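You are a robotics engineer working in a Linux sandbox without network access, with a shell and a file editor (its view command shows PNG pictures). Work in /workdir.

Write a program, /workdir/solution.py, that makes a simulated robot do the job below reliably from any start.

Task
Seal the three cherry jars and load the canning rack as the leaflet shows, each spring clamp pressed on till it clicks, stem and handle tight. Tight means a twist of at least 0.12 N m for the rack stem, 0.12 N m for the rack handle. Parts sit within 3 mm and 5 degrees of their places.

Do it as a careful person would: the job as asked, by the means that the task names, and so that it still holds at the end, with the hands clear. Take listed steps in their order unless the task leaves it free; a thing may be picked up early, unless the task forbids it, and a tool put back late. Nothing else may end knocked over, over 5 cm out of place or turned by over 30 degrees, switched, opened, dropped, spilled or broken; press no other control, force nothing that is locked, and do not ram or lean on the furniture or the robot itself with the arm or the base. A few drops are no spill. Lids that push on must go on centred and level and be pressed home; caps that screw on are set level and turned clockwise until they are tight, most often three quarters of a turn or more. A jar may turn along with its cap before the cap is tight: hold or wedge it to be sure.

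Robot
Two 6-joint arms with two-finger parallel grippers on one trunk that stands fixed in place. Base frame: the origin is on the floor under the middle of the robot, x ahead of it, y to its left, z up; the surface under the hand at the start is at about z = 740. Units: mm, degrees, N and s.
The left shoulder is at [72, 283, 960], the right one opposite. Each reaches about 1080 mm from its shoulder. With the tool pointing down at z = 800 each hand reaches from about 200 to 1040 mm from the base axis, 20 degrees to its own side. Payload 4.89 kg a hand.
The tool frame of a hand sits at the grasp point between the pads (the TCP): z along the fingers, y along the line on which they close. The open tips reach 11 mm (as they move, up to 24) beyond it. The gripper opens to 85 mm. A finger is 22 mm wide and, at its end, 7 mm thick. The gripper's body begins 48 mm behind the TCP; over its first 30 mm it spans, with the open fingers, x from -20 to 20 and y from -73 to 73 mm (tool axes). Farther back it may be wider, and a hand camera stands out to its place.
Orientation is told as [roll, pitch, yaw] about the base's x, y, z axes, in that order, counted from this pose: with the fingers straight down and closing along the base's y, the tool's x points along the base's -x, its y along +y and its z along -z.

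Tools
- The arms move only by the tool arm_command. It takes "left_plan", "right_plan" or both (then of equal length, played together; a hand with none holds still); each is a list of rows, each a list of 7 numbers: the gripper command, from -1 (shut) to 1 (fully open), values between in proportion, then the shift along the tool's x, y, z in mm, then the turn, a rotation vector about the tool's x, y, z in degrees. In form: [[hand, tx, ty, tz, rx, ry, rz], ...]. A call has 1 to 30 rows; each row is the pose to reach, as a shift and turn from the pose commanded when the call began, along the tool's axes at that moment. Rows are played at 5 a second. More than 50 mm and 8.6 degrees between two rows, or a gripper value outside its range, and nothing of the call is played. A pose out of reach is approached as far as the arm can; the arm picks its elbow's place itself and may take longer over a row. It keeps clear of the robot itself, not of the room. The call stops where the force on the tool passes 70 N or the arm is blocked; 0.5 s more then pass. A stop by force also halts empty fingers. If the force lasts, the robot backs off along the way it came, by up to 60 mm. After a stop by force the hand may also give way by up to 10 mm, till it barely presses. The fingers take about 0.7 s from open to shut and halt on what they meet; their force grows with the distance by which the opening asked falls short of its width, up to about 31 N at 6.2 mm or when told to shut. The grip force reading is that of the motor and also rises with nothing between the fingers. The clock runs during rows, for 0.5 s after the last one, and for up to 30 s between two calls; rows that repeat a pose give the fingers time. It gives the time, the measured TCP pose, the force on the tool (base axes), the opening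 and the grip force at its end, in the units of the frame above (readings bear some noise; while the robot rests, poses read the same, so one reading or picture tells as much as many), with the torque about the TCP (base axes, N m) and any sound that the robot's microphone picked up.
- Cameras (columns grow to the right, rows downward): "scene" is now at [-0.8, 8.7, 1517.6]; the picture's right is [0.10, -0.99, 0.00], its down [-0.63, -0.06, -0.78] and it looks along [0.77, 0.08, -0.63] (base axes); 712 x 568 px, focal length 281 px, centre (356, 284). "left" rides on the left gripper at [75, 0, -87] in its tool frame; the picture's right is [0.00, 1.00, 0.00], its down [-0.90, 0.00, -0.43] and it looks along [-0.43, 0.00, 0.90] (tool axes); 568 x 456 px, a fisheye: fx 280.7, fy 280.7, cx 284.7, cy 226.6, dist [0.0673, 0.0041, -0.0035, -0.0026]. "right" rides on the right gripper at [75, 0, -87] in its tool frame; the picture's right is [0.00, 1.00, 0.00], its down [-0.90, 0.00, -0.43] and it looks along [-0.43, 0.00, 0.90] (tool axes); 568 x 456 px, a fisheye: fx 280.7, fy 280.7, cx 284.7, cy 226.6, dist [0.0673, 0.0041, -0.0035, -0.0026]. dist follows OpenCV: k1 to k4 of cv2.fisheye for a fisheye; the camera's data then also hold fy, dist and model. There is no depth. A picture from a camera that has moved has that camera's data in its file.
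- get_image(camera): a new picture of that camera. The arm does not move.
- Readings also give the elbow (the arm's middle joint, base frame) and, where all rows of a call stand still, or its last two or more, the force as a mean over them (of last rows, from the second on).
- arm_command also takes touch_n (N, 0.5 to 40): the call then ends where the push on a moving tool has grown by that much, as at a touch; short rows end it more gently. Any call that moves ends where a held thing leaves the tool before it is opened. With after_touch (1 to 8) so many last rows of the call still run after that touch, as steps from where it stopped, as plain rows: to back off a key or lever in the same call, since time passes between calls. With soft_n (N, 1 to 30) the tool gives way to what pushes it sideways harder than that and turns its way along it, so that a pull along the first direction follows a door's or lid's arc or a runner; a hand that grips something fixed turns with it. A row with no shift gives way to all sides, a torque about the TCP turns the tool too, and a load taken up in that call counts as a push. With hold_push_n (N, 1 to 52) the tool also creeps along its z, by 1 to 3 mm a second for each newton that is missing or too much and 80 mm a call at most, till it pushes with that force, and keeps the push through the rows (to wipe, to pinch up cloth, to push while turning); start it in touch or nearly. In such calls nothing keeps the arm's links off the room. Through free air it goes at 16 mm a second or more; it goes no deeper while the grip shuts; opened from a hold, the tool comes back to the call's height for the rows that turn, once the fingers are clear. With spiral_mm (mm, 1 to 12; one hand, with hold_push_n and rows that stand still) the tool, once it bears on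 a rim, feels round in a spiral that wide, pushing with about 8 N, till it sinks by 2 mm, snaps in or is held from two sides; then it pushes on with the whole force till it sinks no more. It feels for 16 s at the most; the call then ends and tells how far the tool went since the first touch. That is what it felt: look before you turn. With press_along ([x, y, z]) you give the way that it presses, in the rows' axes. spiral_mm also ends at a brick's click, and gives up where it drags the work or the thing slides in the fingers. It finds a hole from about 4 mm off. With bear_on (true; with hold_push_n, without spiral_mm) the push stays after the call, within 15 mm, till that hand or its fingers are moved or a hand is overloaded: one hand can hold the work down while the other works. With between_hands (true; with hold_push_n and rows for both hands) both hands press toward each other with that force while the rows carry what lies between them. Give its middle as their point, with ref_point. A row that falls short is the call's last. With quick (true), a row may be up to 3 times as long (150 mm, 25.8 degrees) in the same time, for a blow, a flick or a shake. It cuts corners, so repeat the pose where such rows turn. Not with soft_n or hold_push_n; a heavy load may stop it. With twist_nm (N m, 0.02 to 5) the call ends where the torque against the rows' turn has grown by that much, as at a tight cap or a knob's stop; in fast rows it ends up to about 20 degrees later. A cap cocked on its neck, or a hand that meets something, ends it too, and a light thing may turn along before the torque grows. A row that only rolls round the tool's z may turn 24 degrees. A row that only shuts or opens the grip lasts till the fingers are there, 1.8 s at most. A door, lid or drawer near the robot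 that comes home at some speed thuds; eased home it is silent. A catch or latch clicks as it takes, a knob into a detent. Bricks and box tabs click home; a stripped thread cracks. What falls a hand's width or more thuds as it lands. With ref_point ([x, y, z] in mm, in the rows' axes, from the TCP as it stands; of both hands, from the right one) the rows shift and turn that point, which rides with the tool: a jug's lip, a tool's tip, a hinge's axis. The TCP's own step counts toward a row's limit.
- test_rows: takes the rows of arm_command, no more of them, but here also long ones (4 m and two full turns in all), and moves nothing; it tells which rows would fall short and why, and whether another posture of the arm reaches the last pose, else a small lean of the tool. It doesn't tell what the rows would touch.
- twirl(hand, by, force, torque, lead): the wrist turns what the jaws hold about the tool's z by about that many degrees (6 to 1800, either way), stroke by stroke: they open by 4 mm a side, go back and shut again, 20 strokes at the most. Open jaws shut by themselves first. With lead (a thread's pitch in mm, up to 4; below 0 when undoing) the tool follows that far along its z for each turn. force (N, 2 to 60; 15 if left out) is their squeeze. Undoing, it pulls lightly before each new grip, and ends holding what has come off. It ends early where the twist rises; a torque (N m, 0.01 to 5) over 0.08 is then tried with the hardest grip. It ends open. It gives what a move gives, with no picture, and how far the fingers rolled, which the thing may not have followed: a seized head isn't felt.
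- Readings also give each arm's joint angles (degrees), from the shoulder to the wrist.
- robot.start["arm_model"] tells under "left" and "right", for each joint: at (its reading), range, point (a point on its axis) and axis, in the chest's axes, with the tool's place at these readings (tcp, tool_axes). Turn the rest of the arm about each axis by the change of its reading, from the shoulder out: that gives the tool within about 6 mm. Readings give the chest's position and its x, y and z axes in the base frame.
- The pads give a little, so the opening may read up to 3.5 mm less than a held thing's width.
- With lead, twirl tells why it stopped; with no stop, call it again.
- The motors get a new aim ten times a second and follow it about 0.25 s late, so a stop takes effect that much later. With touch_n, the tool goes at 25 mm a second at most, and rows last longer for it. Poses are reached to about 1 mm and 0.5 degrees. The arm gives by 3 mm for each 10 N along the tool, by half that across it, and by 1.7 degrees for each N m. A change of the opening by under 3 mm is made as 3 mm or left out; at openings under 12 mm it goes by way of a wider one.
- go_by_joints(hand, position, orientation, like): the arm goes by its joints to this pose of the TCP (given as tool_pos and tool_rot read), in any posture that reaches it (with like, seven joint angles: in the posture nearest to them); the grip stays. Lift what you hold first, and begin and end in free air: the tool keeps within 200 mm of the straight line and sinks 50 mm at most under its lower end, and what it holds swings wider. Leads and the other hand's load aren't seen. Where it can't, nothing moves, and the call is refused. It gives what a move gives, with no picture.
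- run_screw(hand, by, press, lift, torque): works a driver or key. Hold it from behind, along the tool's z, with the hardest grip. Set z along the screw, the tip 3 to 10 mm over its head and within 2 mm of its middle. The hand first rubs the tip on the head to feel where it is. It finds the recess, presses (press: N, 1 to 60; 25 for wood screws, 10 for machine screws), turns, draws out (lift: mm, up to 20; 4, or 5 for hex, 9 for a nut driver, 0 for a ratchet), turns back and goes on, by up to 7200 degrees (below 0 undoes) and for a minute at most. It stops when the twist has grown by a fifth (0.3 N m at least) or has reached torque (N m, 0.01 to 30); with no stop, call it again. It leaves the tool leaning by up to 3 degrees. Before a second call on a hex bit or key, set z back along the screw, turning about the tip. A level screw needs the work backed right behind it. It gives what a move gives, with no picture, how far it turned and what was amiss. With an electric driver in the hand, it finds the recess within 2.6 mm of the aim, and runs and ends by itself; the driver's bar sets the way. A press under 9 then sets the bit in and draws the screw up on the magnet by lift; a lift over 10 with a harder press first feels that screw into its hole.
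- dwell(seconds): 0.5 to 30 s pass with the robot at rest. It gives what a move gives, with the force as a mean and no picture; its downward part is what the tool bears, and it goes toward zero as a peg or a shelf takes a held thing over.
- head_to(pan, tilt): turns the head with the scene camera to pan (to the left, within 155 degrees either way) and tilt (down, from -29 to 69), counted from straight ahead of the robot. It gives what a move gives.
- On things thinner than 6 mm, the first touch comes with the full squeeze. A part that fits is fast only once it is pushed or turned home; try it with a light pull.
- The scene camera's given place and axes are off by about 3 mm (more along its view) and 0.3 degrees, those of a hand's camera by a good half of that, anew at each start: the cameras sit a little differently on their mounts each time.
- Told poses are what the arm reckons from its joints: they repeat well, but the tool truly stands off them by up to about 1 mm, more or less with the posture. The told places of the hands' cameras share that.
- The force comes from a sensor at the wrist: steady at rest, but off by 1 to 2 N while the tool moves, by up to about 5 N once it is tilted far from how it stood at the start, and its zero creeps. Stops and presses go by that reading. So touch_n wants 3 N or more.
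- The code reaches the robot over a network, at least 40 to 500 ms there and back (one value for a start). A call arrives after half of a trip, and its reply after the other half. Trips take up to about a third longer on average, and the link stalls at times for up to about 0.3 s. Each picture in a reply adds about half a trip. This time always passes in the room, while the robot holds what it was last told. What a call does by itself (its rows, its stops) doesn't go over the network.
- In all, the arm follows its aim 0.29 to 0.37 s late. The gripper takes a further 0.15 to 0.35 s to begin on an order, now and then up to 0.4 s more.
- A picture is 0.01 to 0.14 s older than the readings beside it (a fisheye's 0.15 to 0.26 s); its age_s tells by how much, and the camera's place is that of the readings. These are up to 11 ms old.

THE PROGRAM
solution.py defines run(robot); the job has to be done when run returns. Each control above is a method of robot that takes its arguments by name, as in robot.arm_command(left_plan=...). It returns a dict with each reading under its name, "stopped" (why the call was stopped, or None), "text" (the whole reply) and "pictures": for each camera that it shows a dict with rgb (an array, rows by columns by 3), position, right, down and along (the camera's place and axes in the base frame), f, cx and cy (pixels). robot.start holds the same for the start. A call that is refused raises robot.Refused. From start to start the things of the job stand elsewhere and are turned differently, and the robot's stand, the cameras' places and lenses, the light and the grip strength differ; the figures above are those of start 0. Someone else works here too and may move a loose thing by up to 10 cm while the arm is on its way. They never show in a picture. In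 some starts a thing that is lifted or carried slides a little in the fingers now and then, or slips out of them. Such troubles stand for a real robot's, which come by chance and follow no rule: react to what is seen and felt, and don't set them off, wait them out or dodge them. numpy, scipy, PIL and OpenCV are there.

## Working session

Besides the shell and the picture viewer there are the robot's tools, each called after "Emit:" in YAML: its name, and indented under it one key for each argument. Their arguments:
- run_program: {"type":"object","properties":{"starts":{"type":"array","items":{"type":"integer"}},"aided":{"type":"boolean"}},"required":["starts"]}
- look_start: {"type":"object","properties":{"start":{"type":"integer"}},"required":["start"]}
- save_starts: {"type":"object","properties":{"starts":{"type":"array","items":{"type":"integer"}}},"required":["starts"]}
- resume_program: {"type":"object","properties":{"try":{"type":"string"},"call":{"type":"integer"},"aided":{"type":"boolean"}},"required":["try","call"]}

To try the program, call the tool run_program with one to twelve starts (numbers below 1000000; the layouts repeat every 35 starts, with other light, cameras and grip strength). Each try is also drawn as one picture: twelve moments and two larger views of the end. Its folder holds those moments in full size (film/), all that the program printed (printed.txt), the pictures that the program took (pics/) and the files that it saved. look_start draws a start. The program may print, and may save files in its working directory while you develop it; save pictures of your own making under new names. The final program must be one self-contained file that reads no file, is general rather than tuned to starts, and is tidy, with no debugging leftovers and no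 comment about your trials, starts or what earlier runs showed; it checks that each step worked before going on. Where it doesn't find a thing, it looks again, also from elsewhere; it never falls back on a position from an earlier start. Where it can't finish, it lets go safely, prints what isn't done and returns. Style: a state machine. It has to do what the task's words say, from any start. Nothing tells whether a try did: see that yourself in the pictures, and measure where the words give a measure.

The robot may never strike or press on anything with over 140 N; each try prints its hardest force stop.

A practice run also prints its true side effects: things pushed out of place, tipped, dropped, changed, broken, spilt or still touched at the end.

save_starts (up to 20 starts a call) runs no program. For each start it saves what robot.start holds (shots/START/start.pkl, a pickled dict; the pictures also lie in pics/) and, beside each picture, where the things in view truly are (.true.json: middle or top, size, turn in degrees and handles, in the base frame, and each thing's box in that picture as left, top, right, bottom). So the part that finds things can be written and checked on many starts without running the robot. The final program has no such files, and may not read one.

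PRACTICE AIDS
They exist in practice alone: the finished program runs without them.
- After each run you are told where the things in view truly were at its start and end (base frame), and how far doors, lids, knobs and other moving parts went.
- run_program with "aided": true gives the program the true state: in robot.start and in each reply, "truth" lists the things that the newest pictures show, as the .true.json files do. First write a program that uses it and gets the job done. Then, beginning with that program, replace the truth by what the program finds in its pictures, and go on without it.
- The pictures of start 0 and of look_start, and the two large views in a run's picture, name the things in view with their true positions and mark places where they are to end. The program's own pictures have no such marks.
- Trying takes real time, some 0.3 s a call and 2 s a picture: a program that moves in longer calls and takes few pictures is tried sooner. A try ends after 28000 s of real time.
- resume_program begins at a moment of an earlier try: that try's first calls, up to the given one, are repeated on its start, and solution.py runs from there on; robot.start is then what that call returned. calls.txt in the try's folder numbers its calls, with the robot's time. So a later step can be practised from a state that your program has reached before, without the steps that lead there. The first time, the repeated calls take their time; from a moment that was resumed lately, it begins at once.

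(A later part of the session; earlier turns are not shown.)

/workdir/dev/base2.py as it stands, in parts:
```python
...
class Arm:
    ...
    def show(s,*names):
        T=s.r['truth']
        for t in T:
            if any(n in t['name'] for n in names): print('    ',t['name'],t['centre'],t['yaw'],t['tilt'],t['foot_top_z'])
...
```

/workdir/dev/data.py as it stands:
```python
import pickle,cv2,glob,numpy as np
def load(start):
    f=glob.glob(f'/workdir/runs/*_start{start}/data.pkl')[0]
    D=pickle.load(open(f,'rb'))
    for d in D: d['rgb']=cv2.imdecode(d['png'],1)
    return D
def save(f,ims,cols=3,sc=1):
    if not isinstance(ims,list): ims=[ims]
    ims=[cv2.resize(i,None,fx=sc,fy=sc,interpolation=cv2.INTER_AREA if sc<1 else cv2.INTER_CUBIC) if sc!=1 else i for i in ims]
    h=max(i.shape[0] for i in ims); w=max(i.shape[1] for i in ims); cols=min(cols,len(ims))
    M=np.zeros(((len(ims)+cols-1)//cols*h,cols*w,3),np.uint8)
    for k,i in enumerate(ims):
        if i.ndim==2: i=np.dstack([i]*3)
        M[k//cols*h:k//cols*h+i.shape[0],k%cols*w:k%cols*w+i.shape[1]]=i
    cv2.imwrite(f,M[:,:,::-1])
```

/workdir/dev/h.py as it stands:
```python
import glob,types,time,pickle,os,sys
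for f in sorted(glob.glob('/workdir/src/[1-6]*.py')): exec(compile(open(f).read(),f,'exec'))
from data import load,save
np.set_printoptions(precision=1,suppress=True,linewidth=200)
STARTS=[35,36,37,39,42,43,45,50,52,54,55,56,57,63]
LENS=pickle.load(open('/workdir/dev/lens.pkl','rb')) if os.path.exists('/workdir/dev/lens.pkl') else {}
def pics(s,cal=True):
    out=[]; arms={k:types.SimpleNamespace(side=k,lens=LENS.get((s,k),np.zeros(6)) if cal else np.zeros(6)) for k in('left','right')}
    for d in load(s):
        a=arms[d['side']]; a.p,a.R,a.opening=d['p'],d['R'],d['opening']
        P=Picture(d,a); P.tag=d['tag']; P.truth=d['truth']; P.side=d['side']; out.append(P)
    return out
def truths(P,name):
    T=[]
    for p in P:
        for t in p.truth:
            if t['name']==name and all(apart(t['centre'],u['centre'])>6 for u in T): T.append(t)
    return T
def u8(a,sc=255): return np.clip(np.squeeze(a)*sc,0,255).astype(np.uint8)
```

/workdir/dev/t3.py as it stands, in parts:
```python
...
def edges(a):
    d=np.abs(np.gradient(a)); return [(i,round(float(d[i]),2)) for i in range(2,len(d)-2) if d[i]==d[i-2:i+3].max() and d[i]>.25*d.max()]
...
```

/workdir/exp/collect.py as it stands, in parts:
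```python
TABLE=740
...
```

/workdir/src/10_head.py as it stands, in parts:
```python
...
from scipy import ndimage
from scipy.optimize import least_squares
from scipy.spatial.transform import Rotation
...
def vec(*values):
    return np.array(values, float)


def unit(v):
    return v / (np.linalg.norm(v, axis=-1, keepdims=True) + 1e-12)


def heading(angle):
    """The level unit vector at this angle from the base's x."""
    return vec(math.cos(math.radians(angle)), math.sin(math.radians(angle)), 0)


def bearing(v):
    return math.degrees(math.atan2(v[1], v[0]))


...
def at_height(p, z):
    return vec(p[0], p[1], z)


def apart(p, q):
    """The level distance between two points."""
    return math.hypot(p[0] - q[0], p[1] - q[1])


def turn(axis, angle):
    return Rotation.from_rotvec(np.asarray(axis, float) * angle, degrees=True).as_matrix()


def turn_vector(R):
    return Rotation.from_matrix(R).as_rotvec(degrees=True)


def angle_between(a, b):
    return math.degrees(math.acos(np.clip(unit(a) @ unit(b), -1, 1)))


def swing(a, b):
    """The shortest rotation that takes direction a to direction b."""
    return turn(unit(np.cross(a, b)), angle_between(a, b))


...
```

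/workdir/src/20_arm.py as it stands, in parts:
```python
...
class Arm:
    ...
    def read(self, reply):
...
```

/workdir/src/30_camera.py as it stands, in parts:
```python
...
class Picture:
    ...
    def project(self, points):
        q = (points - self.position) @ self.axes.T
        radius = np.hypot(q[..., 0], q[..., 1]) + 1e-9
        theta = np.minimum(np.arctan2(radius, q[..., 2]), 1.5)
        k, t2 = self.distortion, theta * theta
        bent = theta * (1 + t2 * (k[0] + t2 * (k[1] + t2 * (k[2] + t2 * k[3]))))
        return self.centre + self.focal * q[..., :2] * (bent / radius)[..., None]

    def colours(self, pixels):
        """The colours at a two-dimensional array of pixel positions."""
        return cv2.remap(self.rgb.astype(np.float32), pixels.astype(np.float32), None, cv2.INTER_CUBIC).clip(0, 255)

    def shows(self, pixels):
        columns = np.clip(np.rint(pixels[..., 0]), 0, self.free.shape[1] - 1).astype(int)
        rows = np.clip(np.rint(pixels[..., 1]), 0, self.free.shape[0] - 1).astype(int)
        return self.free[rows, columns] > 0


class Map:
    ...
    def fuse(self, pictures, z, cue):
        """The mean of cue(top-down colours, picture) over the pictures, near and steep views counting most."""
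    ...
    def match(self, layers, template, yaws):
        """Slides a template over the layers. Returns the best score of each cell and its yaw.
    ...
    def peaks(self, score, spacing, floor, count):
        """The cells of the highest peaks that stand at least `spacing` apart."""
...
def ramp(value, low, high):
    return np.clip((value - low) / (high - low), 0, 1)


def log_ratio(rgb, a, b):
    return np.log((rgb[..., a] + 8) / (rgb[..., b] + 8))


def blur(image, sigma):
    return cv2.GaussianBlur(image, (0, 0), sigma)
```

View /workdir/v/a.png

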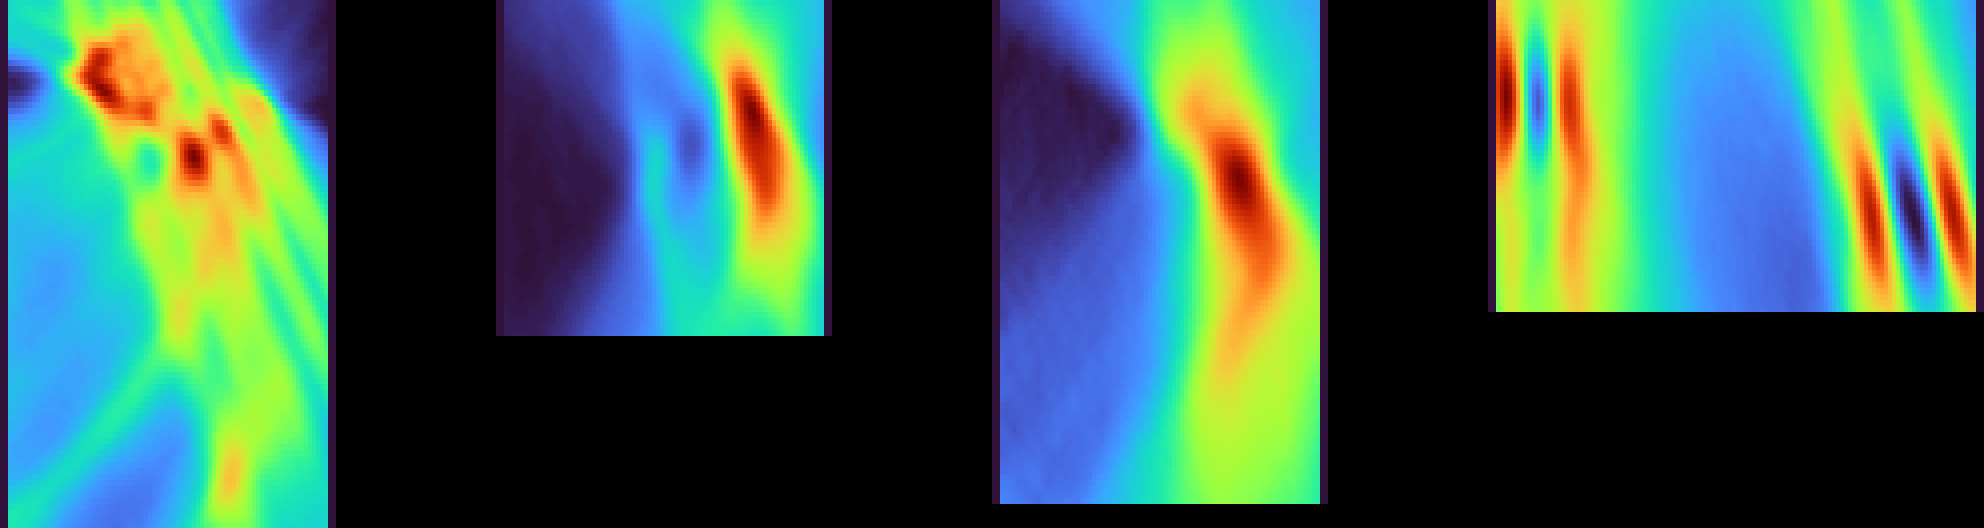

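View /workdir/v/b.png

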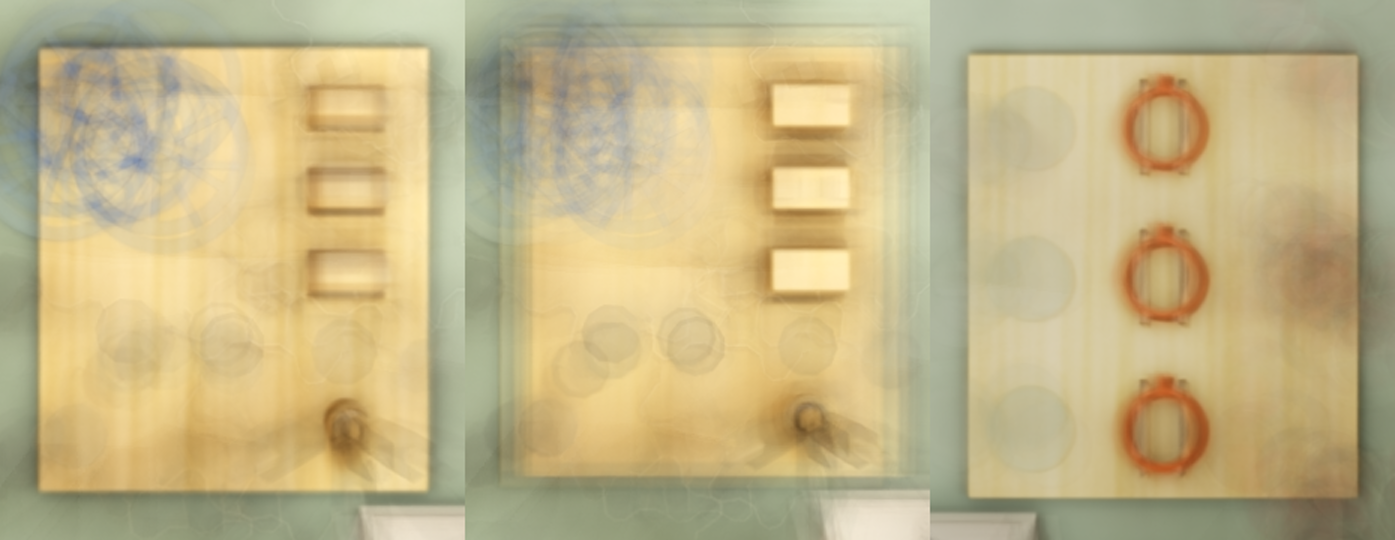

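```bash
cd /workdir
cat > src/40_fit.py <<'E'
# --------------------------------------------------------------------------- fitting shapes to edges
#
# A cue turns colour profiles, taken across a contour from the inside outward,
# into the strength of the edge that the contour should show.

def change(profiles):
    return profiles[:, 2:-6] - profiles[:, 6:-2]


def level_of(profiles):
    return profiles.mean((1, 2))[:, None] + 25


def any_edge(rgb):
    return np.linalg.norm(change(rgb), axis=2) / level_of(rgb) / 0.13


def faint_edge(rgb):
    return any_edge(rgb) * 2.4


def dark_inside(rgb):
    return -change(rgb[..., 1]) / level_of(rgb) / 0.16


def orange_inside(rgb):
    return change(rgb[..., 0] - rgb[..., 1]) / level_of(rgb) / 0.10


def wood_inside(rgb):
    return change(rgb[..., 0] - rgb[..., 2]) / level_of(rgb) / 0.10


def bright_line(rgb):
    grey = rgb @ np.float32([0.15, 0.3, 0.55])
    sides = grey[:, :-8], grey[:, 8:]
    return (grey[:, 4:-4] - 0.3 * np.minimum(*sides) - 0.7 * np.maximum(*sides)) / level_of(rgb) / 0.06


def circle(radius, z, count=36, start=0.0):
    return np.array([at_height(radius * heading(start + 360 * k / count), z) for k in range(count)])


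def lathe(*profile, count=24):
    return np.vstack([circle(radius, z, count) for radius, z in profile])


def along(corners, spacing, closed=False):
    """Evenly spaced points on a polyline, and its direction at each."""
    corners = np.vstack([corners, corners[:1]]) if closed else np.asarray(corners, float)
    legs = np.diff(corners, axis=0)
    ends = np.concatenate([[0], np.cumsum(np.linalg.norm(legs, axis=1))])
    count = max(1, round(ends[-1] / spacing))
    stations = (np.arange(count) + 0.5) * ends[-1] / count
    leg = np.searchsorted(ends, stations) - 1
    return corners[leg] + unit(legs[leg]) * (stations - ends[leg])[:, None], unit(legs[leg])


class Line:
    """A contour fixed on a part. Its inside lies to the left, as seen from above the part."""

    def __init__(self, corners, cue, closed=True, spacing=4.0, facing=None, hidden_by=None):
        self.points, self.tangents = along(corners, spacing, closed)
        self.cue, self.facing, self.hidden_by = cue, facing, hidden_by

    def seen_from(self, eye):
        rays = unit(self.points - eye)
        across = np.cross(rays, self.tangents) * (1 if eye[2] > self.points[0, 2] else -1)
        keep = np.linalg.norm(across, axis=1) > 0.45
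        if self.facing is not None:
            keep &= -rays @ self.facing > 0.55
        return self.points[keep], unit(across[keep])


class Outline:
    """The silhouette of a convex solid, without the stretch that another solid covers."""

    def __init__(self, corners, cue, spacing=4.0, hidden_by=None):
        self.corners, self.cue, self.spacing, self.hidden_by = corners, cue, spacing, hidden_by

    def seen_from(self, eye):
        middle = self.corners.mean(0)
        view = swing(middle - eye, Z + 1e-6 * X)

        def flat(points):
            q = (points - eye) @ view.T
            return (q[:, :2] / q[:, 2:] * 1000).astype(np.float32)

        hull = cv2.convexHull(flat(self.corners), returnPoints=False)[:, 0]
        points, tangents = along(self.corners[hull], self.spacing, closed=True)
        across = np.cross(unit(points - eye), tangents)
        keep = np.linalg.norm(across, axis=1) > 0.45
        if self.hidden_by is not None:
            cover = cv2.convexHull(flat(self.hidden_by))
            keep &= np.array([cv2.pointPolygonTest(cover, tuple(map(float, q)), True) < -3 for q in flat(points)])
        across *= np.sign(np.sum(across * (points - middle), axis=1, keepdims=True))
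        return points[keep], unit(across[keep])


@dataclass(eq=False)
class Kind:
    """A kind of part, described about the middle of its foot as it stands upright."""
    name: str
    contours: list
    skin: np.ndarray
    middle: np.ndarray


@dataclass(eq=False)
class Thing:
    kind: Kind
    p: np.ndarray
    R: np.ndarray
    score: float = 0.0

    def place(self, points):
        return self.p + points @ self.R.T

    def moved(self, shift=0.0, spin=np.eye(3)):
        """A copy that is turned about its middle and shifted."""
        return Thing(self.kind, self.middle + shift + spin @ (self.p - self.middle), spin @ self.R, self.score)

    @property
    def middle(self):
        return self.place(self.kind.middle)

    @property
    def tilt(self):
        return angle_between(self.R[:, 2], Z)

    @property
    def yaw(self):
        return bearing(self.R[:, 0])


def edge_candidates(thing, picture, reach):
    """For each visible contour point: its place, its outward direction, and the edges found along that."""
    eye = (picture.position - thing.p) @ thing.R
    pixel = np.linalg.norm(eye - thing.kind.middle) / picture.focal[0]
    half = math.ceil(reach / pixel * 2) + 5
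    steps = np.arange(-half, half + 1) * pixel / 2
    found = []
    for contour in thing.kind.contours:
        points, outward = contour.seen_from(eye)
        points, outward = thing.place(points), outward @ thing.R.T
        keep = picture.shows(picture.project(points))
        if not keep.any():
            continue
        points, outward = points[keep], outward[keep]
        sideways = np.cross(outward, unit(points - picture.position))[:, None] * pixel * 1.3
        line = points[:, None] + outward[:, None] * steps[:, None]
        raw = contour.cue(sum(picture.colours(picture.project(line + k * sideways)) for k in (-1, 0, 1)) / 3)
        before, here, after = raw[:, :-2], raw[:, 1:-1], raw[:, 2:]
        peak = (here > before) & (here >= after) & (here > 0) & picture.shows(picture.project(line[:, 5:-5]))
        offsets = steps[5:-5] + pixel / 4 * peak * (after - before) / np.maximum(2 * here - before - after, 1e-6)
        found.append((points, outward, offsets, peak * here ** 2 / (here ** 2 + 1)))
    if not found:
        return None
    return (*(np.concatenate(part) for part in zip(*found)), max(0.55, 0.8 * pixel))


def agreement(thing, pictures):
    """How much of the thing's contours the pictures show where they should be, from 0 to 1."""
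    total, count = 0.0, 10
    for picture in pictures:
        candidates = edge_candidates(thing, picture, 3)
        if candidates:
            _, _, offsets, strengths, width = candidates
            total += (strengths * np.exp(-0.5 * (offsets / width) ** 2)).max(1).sum()
            count += len(offsets)
    return total / count


def fit(thing, pictures, slack, reach=8.0, axes=np.eye(3)):
    """Moves a thing until its contours lie on the pictures' edges.

    slack tells how far it may be off: three shifts and three turns, along the given axes.
    """
    start = thing
    stiffness = np.diag(1 / np.square(np.concatenate([slack[:3], np.radians(slack[3:])])))
    for spread in (reach / 2, reach / 4, reach / 8):
        views = [view for view in (edge_candidates(thing, p, max(3, 2.2 * spread)) for p in pictures) if view]
        rows = [np.hstack([outward @ axes, np.cross(points - thing.middle, outward) @ axes])
                for points, outward, *_ in views]
        drift = np.concatenate([(thing.middle - start.middle) @ axes, np.radians(turn_vector(thing.R @ start.R.T)) @ axes])
        x = np.zeros(6)
        for sigma in np.geomspace(spread, spread / 2, 7):
            normal, pull = stiffness.copy(), -stiffness @ drift
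            for jacobian, (_, _, offsets, strengths, width) in zip(rows, views):
                near = strengths * np.exp(-0.5 * ((offsets - (jacobian @ x)[:, None]) / max(sigma, width)) ** 2)
                weight = 0.35 / (width ** 2 + 0.25 * sigma ** 2) / (near.sum(1) + 0.25)
                normal += (jacobian.T * near.sum(1) * weight) @ jacobian
                pull += jacobian.T @ ((near * offsets).sum(1) * weight)
            x = np.linalg.solve(normal, pull)
        thing = thing.moved(axes @ x[:3], turn(axes @ x[3:], math.degrees(1)))
    thing.score = agreement(thing, pictures)
    return thing


E
cat > src/45_parts.py <<'E'
# --------------------------------------------------------------------------- the parts' shapes

def solid(*profile):
    """Points on the surface of a turned part, close enough together for collision checks."""
    outline, _ = along([(radius, 0, z) for radius, z in profile], 3)
    stations = [(radius, z) for radius, _, z in outline] + list(profile)
    return np.vstack([circle(radius, z, max(1, round(radius * 1.8))) for radius, z in stations])


def filled(xs, ys, zs):
    return box(*(np.linspace(low, high, math.ceil((high - low) / 3) + 1) for low, high in (xs, ys, zs)))


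def make_jar():
    body = (24, 0), (26, 3), (26, 62)
    contours = [Outline(lathe((24, 4), (24, 57)), dark_inside),
                Line(circle(18.5, 68), dark_inside, spacing=3, facing=Z),
                Outline(lathe(*body), any_edge, hidden_by=lathe((28, 63), (28, 66))),
                Outline(lathe((28, 63), (28, 66)), any_edge),
                Outline(lathe((21.5, 66), (21.5, 74)), any_edge, hidden_by=lathe((28, 63), (28, 66)))]
    return Kind('jar', contours, solid((0, 0), *body, (28, 63), (28, 66), (21.5, 66), (21.5, 74), (0, 74)), 35 * Z)


def make_ring():
    rim = [at_height(28 * heading(angle), 2) for angle in np.linspace(11, 349, 36)]
    tab = [(27.5, -5, 2), (36, -5, 2), (36, 5, 2), (27.5, 5, 2)]
    contours = [Line(rim, orange_inside, closed=False), Line(circle(22.5, 2)[::-1], orange_inside),
                Line(tab, orange_inside, closed=False, spacing=1.2)]
    skin = np.vstack([solid((22.5, 0), (28, 0), (28, 2), (22.5, 2)), filled((28, 36), (-5, 5), (0, 2))])
    return Kind('ring', contours, skin, 1 * Z)


def make_lid():
    contours = [Outline(lathe((28, 0.5), (28, 10), count=36), faint_edge, spacing=2.5),
                Line(circle(21.75, 5.5), faint_edge, spacing=8)]
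    return Kind('lid', contours, solid((22, 0), (28, 0), (28, 11), (0, 11)), 6 * Z)


def make_clamp():
    half = [(6, 26), (16, 33.5), (24, 33.5), (29.5, 27), (29.5, 9), (27.3, 6), (30, 0)]
    profile = np.array([(-x, 0, z) for x, z in half[::-1]] + [(x, 0, z) for x, z in half], float)
    contours = []
    for side in (Y, -Y):
        contours += [Line(profile + 7 * side, bright_line, closed=False, spacing=2, facing=side),
                     Line(profile + 7 * side, any_edge, closed=False, spacing=6, facing=-side),
                     Line(profile[3:-3] + 7 * side, any_edge, closed=False, spacing=2.5, facing=Z)]
    contours += [Line([corner - 7 * Y, corner + 7 * Y], any_edge, closed=False, facing=Z) for corner in profile[3:-3]]
    strip = np.vstack([along(profile, 2.5)[0], profile])
    return Kind('clamp', contours, np.vstack([strip + y * Y for y in np.linspace(-7, 7, 5)]), 21 * Z)


def make_wheel():
    contours = [Outline(lathe((60, 0), (60, 3.5), count=48), any_edge, spacing=6),
                Line(circle(49.5, 2, 48)[::-1], any_edge, spacing=8),
                Line(circle(12, 11.5), any_edge, spacing=3), Line(circle(4.2, 12), any_edge, spacing=2)]
    spokes = []
    for angle in range(0, 360, 60):
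        for side in (-2.5, 2.5):
            contours.append(Line(np.array([(17, side, 2.5), (46, side, 2.5)]) @ turn(Z, angle).T, any_edge, False, 6))
        spokes.append(filled((12, 50), (-2.5, 2.5), (0, 3.5)) @ turn(Z, angle).T)
    skin = np.vstack([solid((50, 0), (60, 0), (60, 3.5), (50, 3.5)), solid((12, 0), (12, 12), (4, 12)), *spokes])
    return Kind('wheel', contours, skin, 3 * Z)


def make_handle():
    knob, neck = ((9.5, 11), (19.4, 18), (19.4, 29), (16.5, 32)), ((9, 0), (9, 12))
    contours = [Outline(lathe(*knob), dark_inside, 2.5, hidden_by=lathe(*neck)),
                Outline(lathe(*neck), dark_inside, 2, hidden_by=lathe(*knob))]
    return Kind('handle', contours, solid((4, 0), neck[0], *knob, (0, 32)), 21 * Z)


def make_stem():
    hexagon = np.vstack([circle(11.55, z, 6, 0) for z in (44, 83)])
    thread = lathe((4, 83), (4, 108), count=12)
    contours = [Outline(hexagon, dark_inside, 2, hidden_by=thread), Outline(thread, any_edge, 2.5, hidden_by=hexagon)]
    return Kind('stem', contours, solid((6, 0), (6, 44), (10.5, 44), (10.5, 83), (4, 83), (4, 108)), 58 * Z)


def make_board():
    edge = [(-150, -130, 8), (150, -130, 8), (150, 130, 8), (-150, 130, 8)]
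    return Kind('board', [Line(edge, wood_inside, spacing=10)], np.array(edge, float), 8 * Z)


JAR, RING, LID, CLAMP = make_jar(), make_ring(), make_lid(), make_clamp()
WHEEL, HANDLE, STEM, BOARD = make_wheel(), make_handle(), make_stem(), make_board()

HOLDER_BLOCKS = [filled((x - 14, x + 14), (49, 101), (8, 33.5)) for x in (-110, -55, 0)]
STEM_SOCKET = vec(100, 75, 0)
RING_RAILS = [filled((x - 32, x + 32), (y - 3, y + 3), (8, 16)) for x in (-100, 0, 100) for y in (-13, 13)]


E
cat > src/55_find.py <<'E'
# --------------------------------------------------------------------------- finding the parts

def surface(boards, points):
    """The height of the table or board under each point."""
    height = np.full(points.shape[:-1], TABLE)
    for board in boards:
        local = (points - board.p) @ board.R
        height[(np.abs(local[..., 0]) < 150) & (np.abs(local[..., 1]) < 130)] = BOARD_TOP
    return height


def settle(thing, boards):
    """Lets a thing sink and tip until it rests on the table and boards."""
    for _ in range(4):
        skin = thing.place(thing.kind.skin)
        arms, gaps = skin - thing.middle, skin[:, 2] - surface(boards, skin)
        low = gaps < gaps.min() + 14
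        rise = np.column_stack([np.ones(low.sum()), arms[low, :2], -arms[low, :2]])
        x = linprog([1, 0.6, 0.6, 0.6, 0.6], -rise, gaps[low], bounds=[(None, None)] + [(0, 0.15)] * 4).x
        slope = x[1:3] - x[3:]
        thing = thing.moved(x[0] * Z, turn(vec(slope[1], -slope[0], 0), math.degrees(1)))
        if np.abs(slope).max() < 0.01:
            break
    return thing


def posed(kind, middle, yaw=0.0, tilt=0.0):
    """A part with its middle at a point, tipped about its own x and turned to a yaw."""
    R = turn(Z, yaw) @ turn(X, tilt)
    return Thing(kind, middle - R @ kind.middle, R)


def spot_boards(pictures):
    """The boards to the left and to the right, found by their wooden colour and their size."""
    grid = Map((450, -750), (1200, 800), 4.0)
    warmth = grid.fuse(pictures, BOARD_TOP, lambda rgb, _: log_ratio(rgb, 0, 2).clip(-0.2, 0.8))[..., 0]
    warmth = blur(warmth, 1)
    layers = np.dstack([warmth, -warmth])
    inner, outer = (along(BOARD.skin * (1 + rim / 150, 1 + rim / 130, 0), 20, closed=True)[0] for rim in (-7, 7))

    def template(yaw):
        return np.vstack([inner, outer]) @ turn(Z, yaw).T, [0] * len(inner) + [1] * len(outer)

    score, yaws = grid.match(layers, template, range(-15, 16, 2))
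    boards = [fit(posed(BOARD, at_height(grid.xy[cell], BOARD_TOP), float(yaws[cell])), pictures,
                  (20, 20, 0.1, 0.1, 0.1, 10), 14) for cell in grid.peaks(score, 300, 0.02, 2)]
    return sorted((board for board in boards if board.score > 0.3), key=lambda board: -board.p[1])


def redness(rgb, _):
    red = log_ratio(rgb, 0, 1)
    return ramp(red, 0.25, 0.6) * ramp(red - 1.6 * log_ratio(rgb, 1, 2), -0.25, 0.1)


def orangeness(rgb, _):
    red = log_ratio(rgb, 0, 1)
    return ramp(red - 0.3 * log_ratio(rgb, 1, 2), 0.13, 0.3) * ramp(log_ratio(rgb, 1, 2), 0.12, 0.3)


def blueness(rgb, _):
    return ramp(log_ratio(rgb, 2, 1) + 0.5 * log_ratio(rgb, 2, 0), 0.1, 0.45)


def blackness(rgb, picture):
    return ramp(-rgb.max(2) / picture.brightness, -0.42, -0.24)


def directed(derivative):
    """A cue with one layer for each 22.5 degrees of direction across a contour."""
    def cue(rgb, _):
        return np.dstack([derivative(rgb, *heading(22.5 * k)[:2].tolist()) for k in range(8)])
    return cue


def shifted(image, dx, dy):
    return cv2.warpAffine(image, np.float32([[1, 0, -dy], [0, 1, -dx]]), image.shape[1::-1], borderMode=cv2.BORDER_REPLICATE)


def crisp_edge(rgb, dx, dy):
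    def slope(u, v, span):
        return shifted(rgb, u * span, v * span) - shifted(rgb, -u * span, -v * span)
    across = np.linalg.norm(slope(dx, dy, 1) - 0.25 * slope(dx, dy, 3.5), axis=2)
    excess = (across - np.linalg.norm(slope(-dy, dx, 1), axis=2) * 0.7) / (blur(rgb.mean(2), 3) + 25)
    return ramp(excess, 0, 0.05)


def thin_line(rgb, dx, dy):
    grey = rgb @ np.float32([0.15, 0.3, 0.55])
    grey = (grey + shifted(grey, -dy, dx) + shifted(grey, dy, -dx)) / 3
    sides = np.maximum(shifted(grey, 2 * dx, 2 * dy), shifted(grey, -2 * dx, -2 * dy))
    return ramp((grey - sides) / (blur(grey, 3) + 25), 0.005, 0.09)


def contour_template(points, tangents):
    def template(yaw):
        angles = np.degrees(np.arctan2(tangents[:, 1], tangents[:, 0])) + yaw + 90
        return points @ turn(Z, yaw).T, np.rint(angles / 22.5).astype(int) % 8
    return template


def region_template(inside, outside):
    """Colour that is to be found at some points (layer 0) and missed at others (layer 1)."""
    return lambda yaw: (np.vstack([inside, outside]) @ turn(Z, yaw).T, [0] * len(inside) + [1] * len(outside))


def spot(kind, pictures, low, high, allowed):
    """Places in an area where a part of this kind may be, best first, each as (point, yaw, score)."""
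    grid = Map(low, high, 1.25 if kind in (LID, CLAMP) else 2.0)

    def colour(cue, z, inside, outside, yaws=(0,)):
        layer = blur(grid.fuse(pictures, z, cue), 0.7)
        return grid.match(np.dstack([layer, -layer]), region_template(inside, outside), yaws)

    def contour(derivative, z, points, tangents, yaws):
        layers = blur(grid.fuse(pictures, z, directed(derivative)), 0.6)
        return grid.match(layers - layers.mean(2, keepdims=True), contour_template(points, tangents), yaws)

    if kind is JAR:
        searches = [(z, colour(redness, z, lathe((5, 0), (10, 0), (15, 0)), circle(42, 0))) for z in (767, 800)]
    elif kind is RING:
        searches = [(z, colour(orangeness, z, circle(25.3, 0), lathe((17, 0), (34, 0), count=18))) for z in (745, 757)]
    elif kind is WHEEL:
        searches = [(748, colour(blueness, 748, circle(55, 0), circle(66, 0)))]
    elif kind is HANDLE:
        searches = [(765, colour(blackness, 765, lathe((5, 0), (10, 0), (15, 0)), circle(32, 0, 72)))]
    elif kind is STEM:
        searches = [(z, colour(blackness, z, lathe((4, 0), (8, 0)), circle(22, 0, 48))) for z in (755, 812)]
    elif kind is LID:
        searches = [(z, contour(crisp_edge, z, *along(circle(28, 0), 3, True), (0,))) for z in (747, 755)]
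    else:
        lying = posed(CLAMP, np.zeros(3), 0, 90)
        edge = CLAMP.contours[0]
        shape = lying.place(edge.points), edge.tangents @ lying.R.T
        searches = [(z, contour(thin_line, z, *shape, range(0, 360, 5))) for z in (754, 762)]
    found = []
    for z, (score, yaws) in searches:
        score = np.where(allowed(np.dstack([grid.xy, np.full(grid.shape, z)])), score, -1)
        found += [(at_height(grid.xy[cell], z), float(yaws[cell]), float(score[cell]))
                  for cell in grid.peaks(score, 25, 0.01, 6)]
    return sorted(found, key=lambda place: -place[2])


E
sed -i 's/from scipy.optimize import least_squares/from scipy.optimize import least_squares, linprog/' src/10_head.py
cd dev; cat > t4.py <<'E'
from h import *
NAMES={'jar':'cherry jar','ring':'rubber ring','lid':'glass lid','clamp':'spring clamp','wheel':'retainer wheel','handle':'rack handle','stem':'rack stem'}
def area(B,side):
    b=B[0] if side=='left' else B[1]; sg=1 if side=='left' else -1
    lo=b.p[:2]+(-420,-260 if sg>0 else -285); hi=b.p[:2]+(275,285 if sg>0 else 260)
    cy=(B[0].p[1]+B[1].p[1])/2; far=max(B[0].p[0],B[1].p[0])+160
    return lo,hi,lambda q:~((q[...,0]>far)&(np.abs(q[...,1]-cy)<240))
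if __name__=='__main__':
  kinds=[k for k in (JAR,RING,LID,CLAMP,WHEEL,HANDLE,STEM) if k.name in sys.argv[1:]]
  for s in STARTS:
    P=pics(s); S=[p for p in P if p.tag=='survey']; B=spot_boards(S)
    if 'board' in sys.argv: print(s,[(b.p,round(b.yaw,1),round(b.score,2)) for b in B],truths(P,'rack stem')[0]['centre'])
    for k in kinds:
        side='left' if k in(JAR,RING,LID) else 'right'; t0=time.time()
        F=spot(k,[p for p in S if p.side==side],*area(B,side)); T=truths([p for p in S if p.side==side],NAMES[k.name])
        hits=[next(((round(f[2],2),round(apart(f[0],t['centre']))) for f in F if apart(f[0],t['centre'])<18),('MISS',t['tilt'])) for t in T]
        others=[(t['name'],t['centre']) for n in list(NAMES.values())+['canning rack'] for t in truths(P,n)]
        false=[(round(f[2],2),min(others,key=lambda o:apart(o[1],f[0]))[0][-5:] if min(apart(o[1],f[0]) for o in others)<60 else f[0][:2].round().tolist()) for f in F if all(apart(f[0],t['centre'])>30 for t in T)]
        if k is LID: false=[f for f in false if f[1] not in(' ring','y jar',' rack')]
        print(s,k.name,*hits,'| false',*false[:2],'%.1fs'%(time.time()-t0))
E
python3 t4.py board jar; python3 t4.py ring wheel handle stem | sort -k2,2 -s
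```

```text
35 [(array([ 865. , -279.9,  739.9]), 1.6, np.float64(0.36))] [966.0, -205.0, 802.0]Traceback (most recent call last):
  File "/workdir/dev/t4.py", line 15, in <module>
    F=spot(k,[p for p in S if p.side==side],*area(B,side)); T=truths([p for p in S if p.side==side],NAMES[k.name])
                                             ~~~~^^^^^^^^
  File "/workdir/dev/t4.py", line 6, in area
    cy=(B[0].p[1]+B[1].p[1])/2; far=max(B[0].p[0],B[1].p[0])+160
                  ~^^^
IndexError: list index out of range
Traceback (most recent call last):
  File "/workdir/dev/t4.py", line 15, in <module>
    F=spot(k,[p for p in S if p.side==side],*area(B,side)); T=truths([p for p in S if p.side==side],NAMES[k.name])
                                             ~~~~^^^^^^^^
  File "/workdir/dev/t4.py", line 6, in area
    cy=(B[0].p[1]+B[1].p[1])/2; far=max(B[0].p[0],B[1].p[0])+160
                  ~^^^
IndexError: list index out of range
```

```bash
cd /workdir; python3 - <<'E'
import re
s=open('src/45_parts.py').read()
s=s.replace("""    return Kind('board', [Line(edge, wood_inside, spacing=10)], np.array(edge, float), 8 * Z)""","""    slab = box((-150, 150), (-130, 130), (0, 8))
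    return Kind('board', [Outline(slab, wood_inside, spacing=10)], np.array(edge, float), 8 * Z)""")
open('src/45_parts.py','w').write(s)
s=open('src/55_find.py').read()
s=s.replace("""    boards = [fit(posed(BOARD, at_height(grid.xy[cell], BOARD_TOP), float(yaws[cell])), pictures,
                  (20, 20, 0.1, 0.1, 0.1, 10), 14) for cell in grid.peaks(score, 300, 0.02, 2)]
    return sorted((board for board in boards if board.score > 0.3), key=lambda board: -board.p[1])
""","""    boards = [posed(BOARD, at_height(grid.xy[cell], BOARD_TOP), float(yaws[cell])) for cell in grid.peaks(score, 300, 0.02, 2)]
    boards = [fit(board, best_views(pictures, board.p, 4), (20, 20, 0.1, 0.1, 0.1, 10), 14) for board in boards]
    return sorted((board for board in boards if board.score > 0.2), key=lambda board: -board.p[1])
""")
s=s.replace('''def spot_boards(''','''def best_views(pictures, point, count):
    """The nearest pictures that show a point and its surroundings."""
    def cost(picture):
        hidden = 1 - picture.shows(picture.project(point + circle(30, 0, 8))).mean()
        return np.linalg.norm(picture.position - point) * (1 + hidden)
    return sorted(pictures, key=cost)[:count]


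def spot_boards(''')
open('src/55_find.py','w').write(s)
s=open('src/40_fit.py').read()
s=s.replace("    return total / count\n","    return float(total / count)\n").replace("spacing=4.0, facing=None, hidden_by=None):\n        self.points","spacing=4.0, facing=None):\n        self.points").replace("self.cue, self.facing, self.hidden_by = cue, facing, hidden_by","self.cue, self.facing = cue, facing")
open('src/40_fit.py','w').write(s)
E
cd dev; python3 t4.py board jar | sort -k2,2 -s; python3 t4.py ring wheel handle stem | sort -k2,2 -s
```

```text
35 [(array([ 869.8, -281.1,  739.9]), 1.7, 0.34)] [966.0, -205.0, 802.0]Traceback (most recent call last):
  File "/workdir/dev/t4.py", line 15, in <module>
    F=spot(k,[p for p in S if p.side==side],*area(B,side)); T=truths([p for p in S if p.side==side],NAMES[k.name])
                                             ~~~~^^^^^^^^
  File "/workdir/dev/t4.py", line 6, in area
    cy=(B[0].p[1]+B[1].p[1])/2; far=max(B[0].p[0],B[1].p[0])+160
                  ~^^^
IndexError: list index out of range
Traceback (most recent call last):
  File "/workdir/dev/t4.py", line 15, in <module>
    F=spot(k,[p for p in S if p.side==side],*area(B,side)); T=truths([p for p in S if p.side==side],NAMES[k.name])
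                                             ~~~~^^^^^^^^
  File "/workdir/dev/t4.py", line 6, in area
    cy=(B[0].p[1]+B[1].p[1])/2; far=max(B[0].p[0],B[1].p[0])+160
                  ~^^^
IndexError: list index out of range
```

```bash
cd /workdir/dev; cat >> h.py <<'E'
def overlay(thing,p,half=50,size=200,draw=True):
    uv=p.project(thing.middle); h=half*p.focal[0]/np.linalg.norm(thing.middle-p.position); k=size/2/h
    im=cv2.warpAffine(p.rgb,np.array([[1/k,0,uv[0]-h],[0,1/k,uv[1]-h]]),(size,size),flags=cv2.INTER_CUBIC|cv2.WARP_INVERSE_MAP)
    c=edge_candidates(thing,p,3) if draw else None
    if c:
        g=(c[3]*np.exp(-.5*(c[2]/c[4])**2)).max(1)
        for q,v in zip((p.project(c[0])-uv+h)*k,g): cv2.circle(im,(int(round(q[0])),int(round(q[1]))),1 if size>260 else 0,(0,255,0) if v>.3 else (0,80,255),-1)
    cv2.putText(im,'%.2f t%d'%(thing.score,thing.tilt),(2,11),0,.4,(255,0,255),1)
    return im
E
python3 - <<'E'
from h import *
P=pics(35); S=[p for p in P if p.tag=='survey']
grid = Map((450, -750), (1200, 800), 4.0)
w = grid.fuse(S, BOARD_TOP, lambda rgb, _: log_ratio(rgb, 0, 2).clip(-0.2, 0.8))[..., 0]
b=posed(BOARD,vec(875,305,748)); V=best_views(S,b.p,4); b=fit(b,V,(20, 20, 0.1, 0.1, 0.1, 10), 14); print(b.p,b.score)
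save('../v/a.png',[u8(w+.2),overlay(b,V[0],190,390),overlay(b,V[1],190,390)])
E
```

```text
[873.4 305.1 740. ] 0.28779657906061745
```

View /workdir/v/a.png

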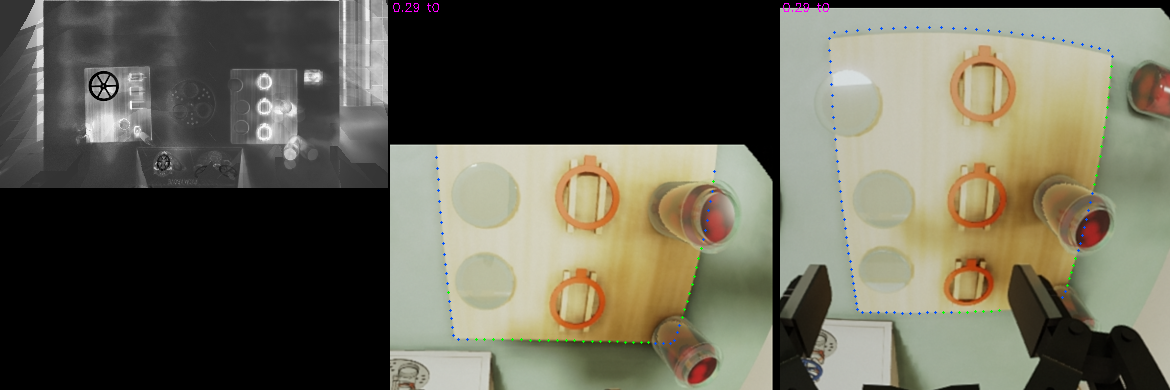

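```bash
cd /workdir; python3 - <<'E'
s=open('src/55_find.py').read()
a=s.index("    warmth = grid.fuse(pictures, BOARD_TOP"); b=s.index("    score, yaws = grid.match(layers, template, range(-15")
s=s[:a]+'''    warmth = blur(grid.fuse(pictures, BOARD_TOP, lambda rgb, _: log_ratio(rgb, 0, 1) + 0.3 * log_ratio(rgb, 1, 2)), 0.8)
    falls = np.dstack([shifted(warmth, -dx, -dy) - shifted(warmth, dx, dy) for dx, dy in ((1, 0), (0, 1), (-1, 0), (0, -1))])
    layers = np.clip(falls / 0.05, -1, 1)
    points, tangents = along(BOARD.skin * (1, 1, 0), 12, closed=True)

    def template(yaw):
        return points @ turn(Z, yaw).T, [round(bearing(tangent) / 90 - 1) % 4 for tangent in tangents]

'''+s[b:]
s=s.replace("range(-15, 16, 2)","range(-20, 21)").replace("grid.peaks(score, 300, 0.02, 2)","grid.peaks(score, 300, 0.4, 2)")
open('src/55_find.py','w').write(s)
s=open('src/40_fit.py').read()
s=s.replace("return change(rgb[..., 0] - rgb[..., 2]) / level_of(rgb) / 0.10","return change(rgb @ np.float32([1, -0.7, -0.3])) / level_of(rgb) / 0.02")
open('src/40_fit.py','w').write(s)
E
cd dev; python3 t4.py board jar | sort -k2,2 -s; python3 t4.py ring wheel handle stem | sort -k2,2 -s
```

```text
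55 [(array([765.2, 453.9, 740. ]), -0.9, 0.52), (array([ 775.3, -135.2,  740. ]), -0.1, 0.65)] [875.0, -60.0, 802.0]
57 [(array([772.6, 455. , 739.9]), -0.1, 0.47), (array([ 773.5, -135.6,  739.9]), -0.1, 0.59)] [875.0, -60.0, 802.0]
52 [(array([773.1, 455.8, 740. ]), 0.1, 0.61), (array([ 773.2, -133.7,  740. ]), -0.0, 0.65)] [875.0, -60.0, 802.0]
50 [(array([775.8, 454.3, 739.9]), -0.1, 0.41), (array([ 770.8, -134.5,  739.9]), -0.0, 0.57)] [875.0, -60.0, 802.0]
43 [(array([822.1, 354.7, 739.9]), 0.1, 0.62), (array([ 824. , -234.7,  740. ]), -0.0, 0.74)] [925.0, -160.0, 802.0]
36 [(array([822.2, 304.8, 739.9]), -0.0, 0.68), (array([ 822. , -283.7,  739.8]), -0.0, 0.54)] [925.0, -210.0, 802.0]
42 [(array([822.2, 354.8, 739.9]), 0.1, 0.52), (array([ 807.7, -219.8,  739.8]), -7.8, 0.58)] [916.0, -158.0, 802.0]
63 [(array([822.6, 355. , 740. ]), -0.0, 0.68), (array([ 821.3, -236.9,  739.9]), 0.0, 0.6)] [925.0, -160.0, 802.0]
45 [(array([822.7, 304.3, 739.9]), 0.0, 0.7), (array([ 821.6, -285.1,  740. ]), -0.1, 0.65)] [925.0, -210.0, 802.0]
39 [(array([823.4, 305. , 740.1]), -0.2, 0.66), (array([ 822.4, -286.3,  739.9]), -0.0, 0.71)] [925.0, -210.0, 802.0]
56 [(array([823.6, 255.4, 739.9]), -0.1, 0.48), (array([ 821.2, -335. ,  739.9]), 0.0, 0.62)] [925.0, -260.0, 802.0]
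54 [(array([824.2, 355. , 740.1]), 0.0, 0.59), (array([ 821.5, -236.1,  740. ]), -0.0, 0.75)] [925.0, -160.0, 802.0]
37 [(array([824.4, 255.2, 740. ]), -0.0, 0.63), (array([ 821.9, -334.9,  739.9]), -0.0, 0.69)] [925.0, -260.0, 802.0]
35 [(array([874.5, 305.2, 739.9]), -0.2, 0.45), (array([ 869.7, -281.2,  739.9]), 1.7, 0.56)] [966.0, -205.0, 802.0]
35 jar (0.43, 14) (0.38, 11) (0.48, 16) | false (0.37, 'y jar') (0.18, 'y jar') 0.4s
36 jar (0.42, 10) (0.36, 8) (0.36, 16) | false (0.17, 'y jar') (0.13, 'y jar') 0.2s
37 jar (0.58, 12) (0.3, 9) ('MISS', 15) | false (0.23, 'y jar') (0.22, 'y jar') 0.2s
39 jar (0.33, 7) (0.46, 7) (0.38, 10) | false (0.17, 'y jar') (0.12, 'y jar') 0.2s
42 jar (0.57, 7) (0.57, 7) (0.54, 8) | false 0.2s
43 jar (0.51, 6) (0.53, 5) (0.58, 10) | false (0.47, 'y jar') 0.2s
45 jar (0.5, 2) (0.42, 2) (0.46, 12) | false (0.22, 'y jar') 0.2s
50 jar (0.63, 6) (0.57, 9) (0.56, 9) | false 0.2s
52 jar (0.52, 13) (0.56, 10) (0.31, 17) | false (0.4, 'y jar') (0.26, 'y jar') 0.2s
54 jar (0.55, 6) (0.58, 6) (0.54, 9) | false 0.2s
55 jar (0.57, 9) (0.58, 11) (0.28, 11) | false (0.37, 'y jar') (0.25, 'y jar') 0.2s
56 jar (0.51, 4) (0.34, 7) (0.37, 11) | false (0.22, 'y jar') (0.2, 'y jar') 0.2s
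57 jar (0.61, 2) (0.58, 11) (0.51, 14) | false (0.42, 'y jar') (0.22, 'y jar') 0.3s
63 jar ('MISS', 12) (0.34, 10) (0.39, 17) (0.59, 5) | false (0.36, 'y jar') (0.15, [407.0, 183.0]) 0.2s
35 handle (0.38, 4) | false (0.26, 'clamp') (0.11, ' stem') 0.1s
36 handle (0.27, 7) | false (0.24, [422.0, -85.0]) (0.2, [418.0, -317.0]) 0.1s
37 handle (0.45, 3) | false (0.21, 'clamp') (0.21, 'wheel') 0.2s
39 handle (0.4, 8) | false (0.3, 'clamp') (0.21, 'clamp') 0.2s
42 handle (0.46, 3) | false (0.2, 'wheel') (0.16, 'wheel') 0.1s
43 handle (0.41, 1) | false (0.17, 'wheel') (0.17, 'wheel') 0.1s
45 handle (0.25, 4) | false (0.19, 'wheel') (0.12, [420.0, -92.0]) 0.2s
50 handle (0.17, 9) | false (0.1, [355.0, -230.0]) (0.1, [427.0, -136.0]) 0.1s
52 handle (0.28, 6) | false (0.22, [397.0, -357.0]) (0.19, [409.0, -393.0]) 0.1s
54 handle (0.4, 15) | false (0.19, [416.0, -333.0]) (0.17, [420.0, -111.0]) 0.1s
55 handle (0.33, 11) | false (0.17, [409.0, -362.0]) (0.15, [427.0, -138.0]) 0.1s
56 handle (0.36, 7) | false (0.27, 'clamp') (0.21, 'clamp') 0.2s
57 handle (0.39, 5) | false (0.09, ' stem') (0.09, [413.0, -361.0]) 0.1s
63 handle (0.46, 5) | false (0.18, 'clamp') (0.16, [417.0, -336.0]) 0.2s
35 ring (0.25, 3) (0.29, 3) (0.37, 3) | false (0.07, 'y jar') (0.07, ' ring') 0.2s
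36 ring (0.46, 3) (0.45, 3) (0.46, 3) | false (0.08, ' ring') (0.08, ' ring') 0.2s
37 ring (0.41, 5) (0.43, 5) (0.45, 5) | false (0.08, ' ring') (0.08, ' ring') 0.2s
39 ring (0.45, 4) (0.45, 4) (0.45, 4) | false (0.09, ' ring') (0.08, ' ring') 0.2s
42 ring (0.4, 3) (0.41, 3) (0.42, 3) | false (0.08, 'y jar') (0.08, ' ring') 0.3s
43 ring (0.44, 3) (0.44, 3) (0.44, 3) | false (0.1, 'y jar') (0.08, 'y jar') 0.2s
45 ring (0.31, 4) (0.33, 4) (0.41, 4) | false (0.08, ' ring') (0.07, ' ring') 0.2s
50 ring (0.31, 3) (0.33, 5) (0.39, 5) | false (0.11, 'y jar') (0.09, 'y jar') 0.2s
52 ring (0.46, 4) (0.46, 4) (0.46, 4) | false (0.09, 'y jar') (0.08, ' ring') 0.2s
54 ring (0.45, 5) (0.45, 5) (0.45, 5) | false (0.09, 'y jar') (0.09, ' ring') 0.2s
55 ring (0.45, 2) (0.45, 2) (0.44, 2) | false (0.08, 's lid') (0.08, ' ring') 0.2s
56 ring (0.25, 4) (0.3, 3) (0.38, 3) | false (0.07, 's lid') (0.06, ' ring') 0.2s
57 ring (0.32, 4) (0.35, 4) (0.43, 4) | false (0.08, ' ring') (0.07, 's lid') 0.2s
63 ring (0.43, 4) (0.44, 4) (0.43, 4) | false (0.08, 'y jar') (0.08, ' ring') 0.2s
35 stem (0.28, 6) | false (0.35, 'clamp') (0.28, 'andle') 0.2s
36 stem (0.37, 3) | false (0.31, 'clamp') (0.26, 'clamp') 0.3s
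37 stem (0.35, 4) | false (0.34, 'andle') (0.28, 'andle') 0.4s
39 stem (0.35, 2) | false (0.38, 'andle') (0.3, 'clamp') 0.3s
42 stem (0.38, 3) | false (0.38, 'andle') (0.35, 'andle') 0.3s
43 stem (0.4, 3) | false (0.31, 'andle') (0.29, 'andle') 0.3s
45 stem (0.22, 4) | false (0.3, 'wheel') (0.2, 'andle') 0.3s
50 stem (0.29, 2) | false (0.17, 'andle') (0.13, [373.0, -240.0]) 0.2s
52 stem (0.35, 2) | false (0.27, 'andle') (0.23, [401.0, -341.0]) 0.2s
54 stem (0.4, 3) | false (0.3, 'andle') (0.29, 'clamp') 0.2s
55 stem (0.34, 3) | false (0.28, 'andle') (0.27, 'andle') 0.3s
56 stem (0.33, 3) | false (0.3, 'clamp') (0.29, 'clamp') 0.3s
57 stem (0.32, 5) | false (0.36, 'andle') (0.28, 'andle') 0.3s
63 stem (0.39, 2) | false (0.38, 'andle') (0.36, 'andle') 0.3s
35 wheel (0.4, 1) | false (0.09, [846.0, -304.0]) (0.08, [848.0, -366.0]) 0.1s
36 wheel (0.45, 1) | false (0.1, [770.0, -391.0]) (0.1, [708.0, -387.0]) 0.1s
37 wheel (0.47, 1) | false (0.1, [694.0, -452.0]) (0.1, [650.0, -352.0]) 0.1s
39 wheel (0.44, 2) | false (0.09, [752.0, -393.0]) (0.08, [806.0, -363.0]) 0.2s
42 wheel (0.4, 1) | false (0.11, [660.0, -377.0]) (0.09, [640.0, -317.0]) 0.1s
43 wheel (0.42, 3) | false (0.1, [710.0, -392.0]) (0.09, [752.0, -294.0]) 0.1s
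45 wheel (0.47, 2) | false (0.09, [682.0, -432.0]) (0.09, [742.0, -454.0]) 0.1s
50 wheel (0.34, 1) | false (0.06, [759.0, -246.0]) (0.05, [667.0, -304.0]) 0.1s
52 wheel (0.39, 1) | false (0.07, [657.0, -169.0]) (0.06, [711.0, -197.0]) 0.1s
54 wheel (0.41, 3) | false (0.08, [714.0, -365.0]) (0.07, [774.0, -349.0]) 0.1s
55 wheel (0.36, 2) | false (0.08, [757.0, -266.0]) (0.07, [739.0, -206.0]) 0.1s
56 wheel (0.48, 1) | false (0.11, [741.0, -514.0]) (0.1, [683.0, -494.0]) 0.1s
57 wheel (0.38, 1) | false (0.08, [747.0, -229.0]) (0.08, [725.0, -171.0]) 0.1s
63 wheel (0.42, 2) | false (0.08, [709.0, -368.0]) (0.07, [771.0, -360.0]) 0.1s
```

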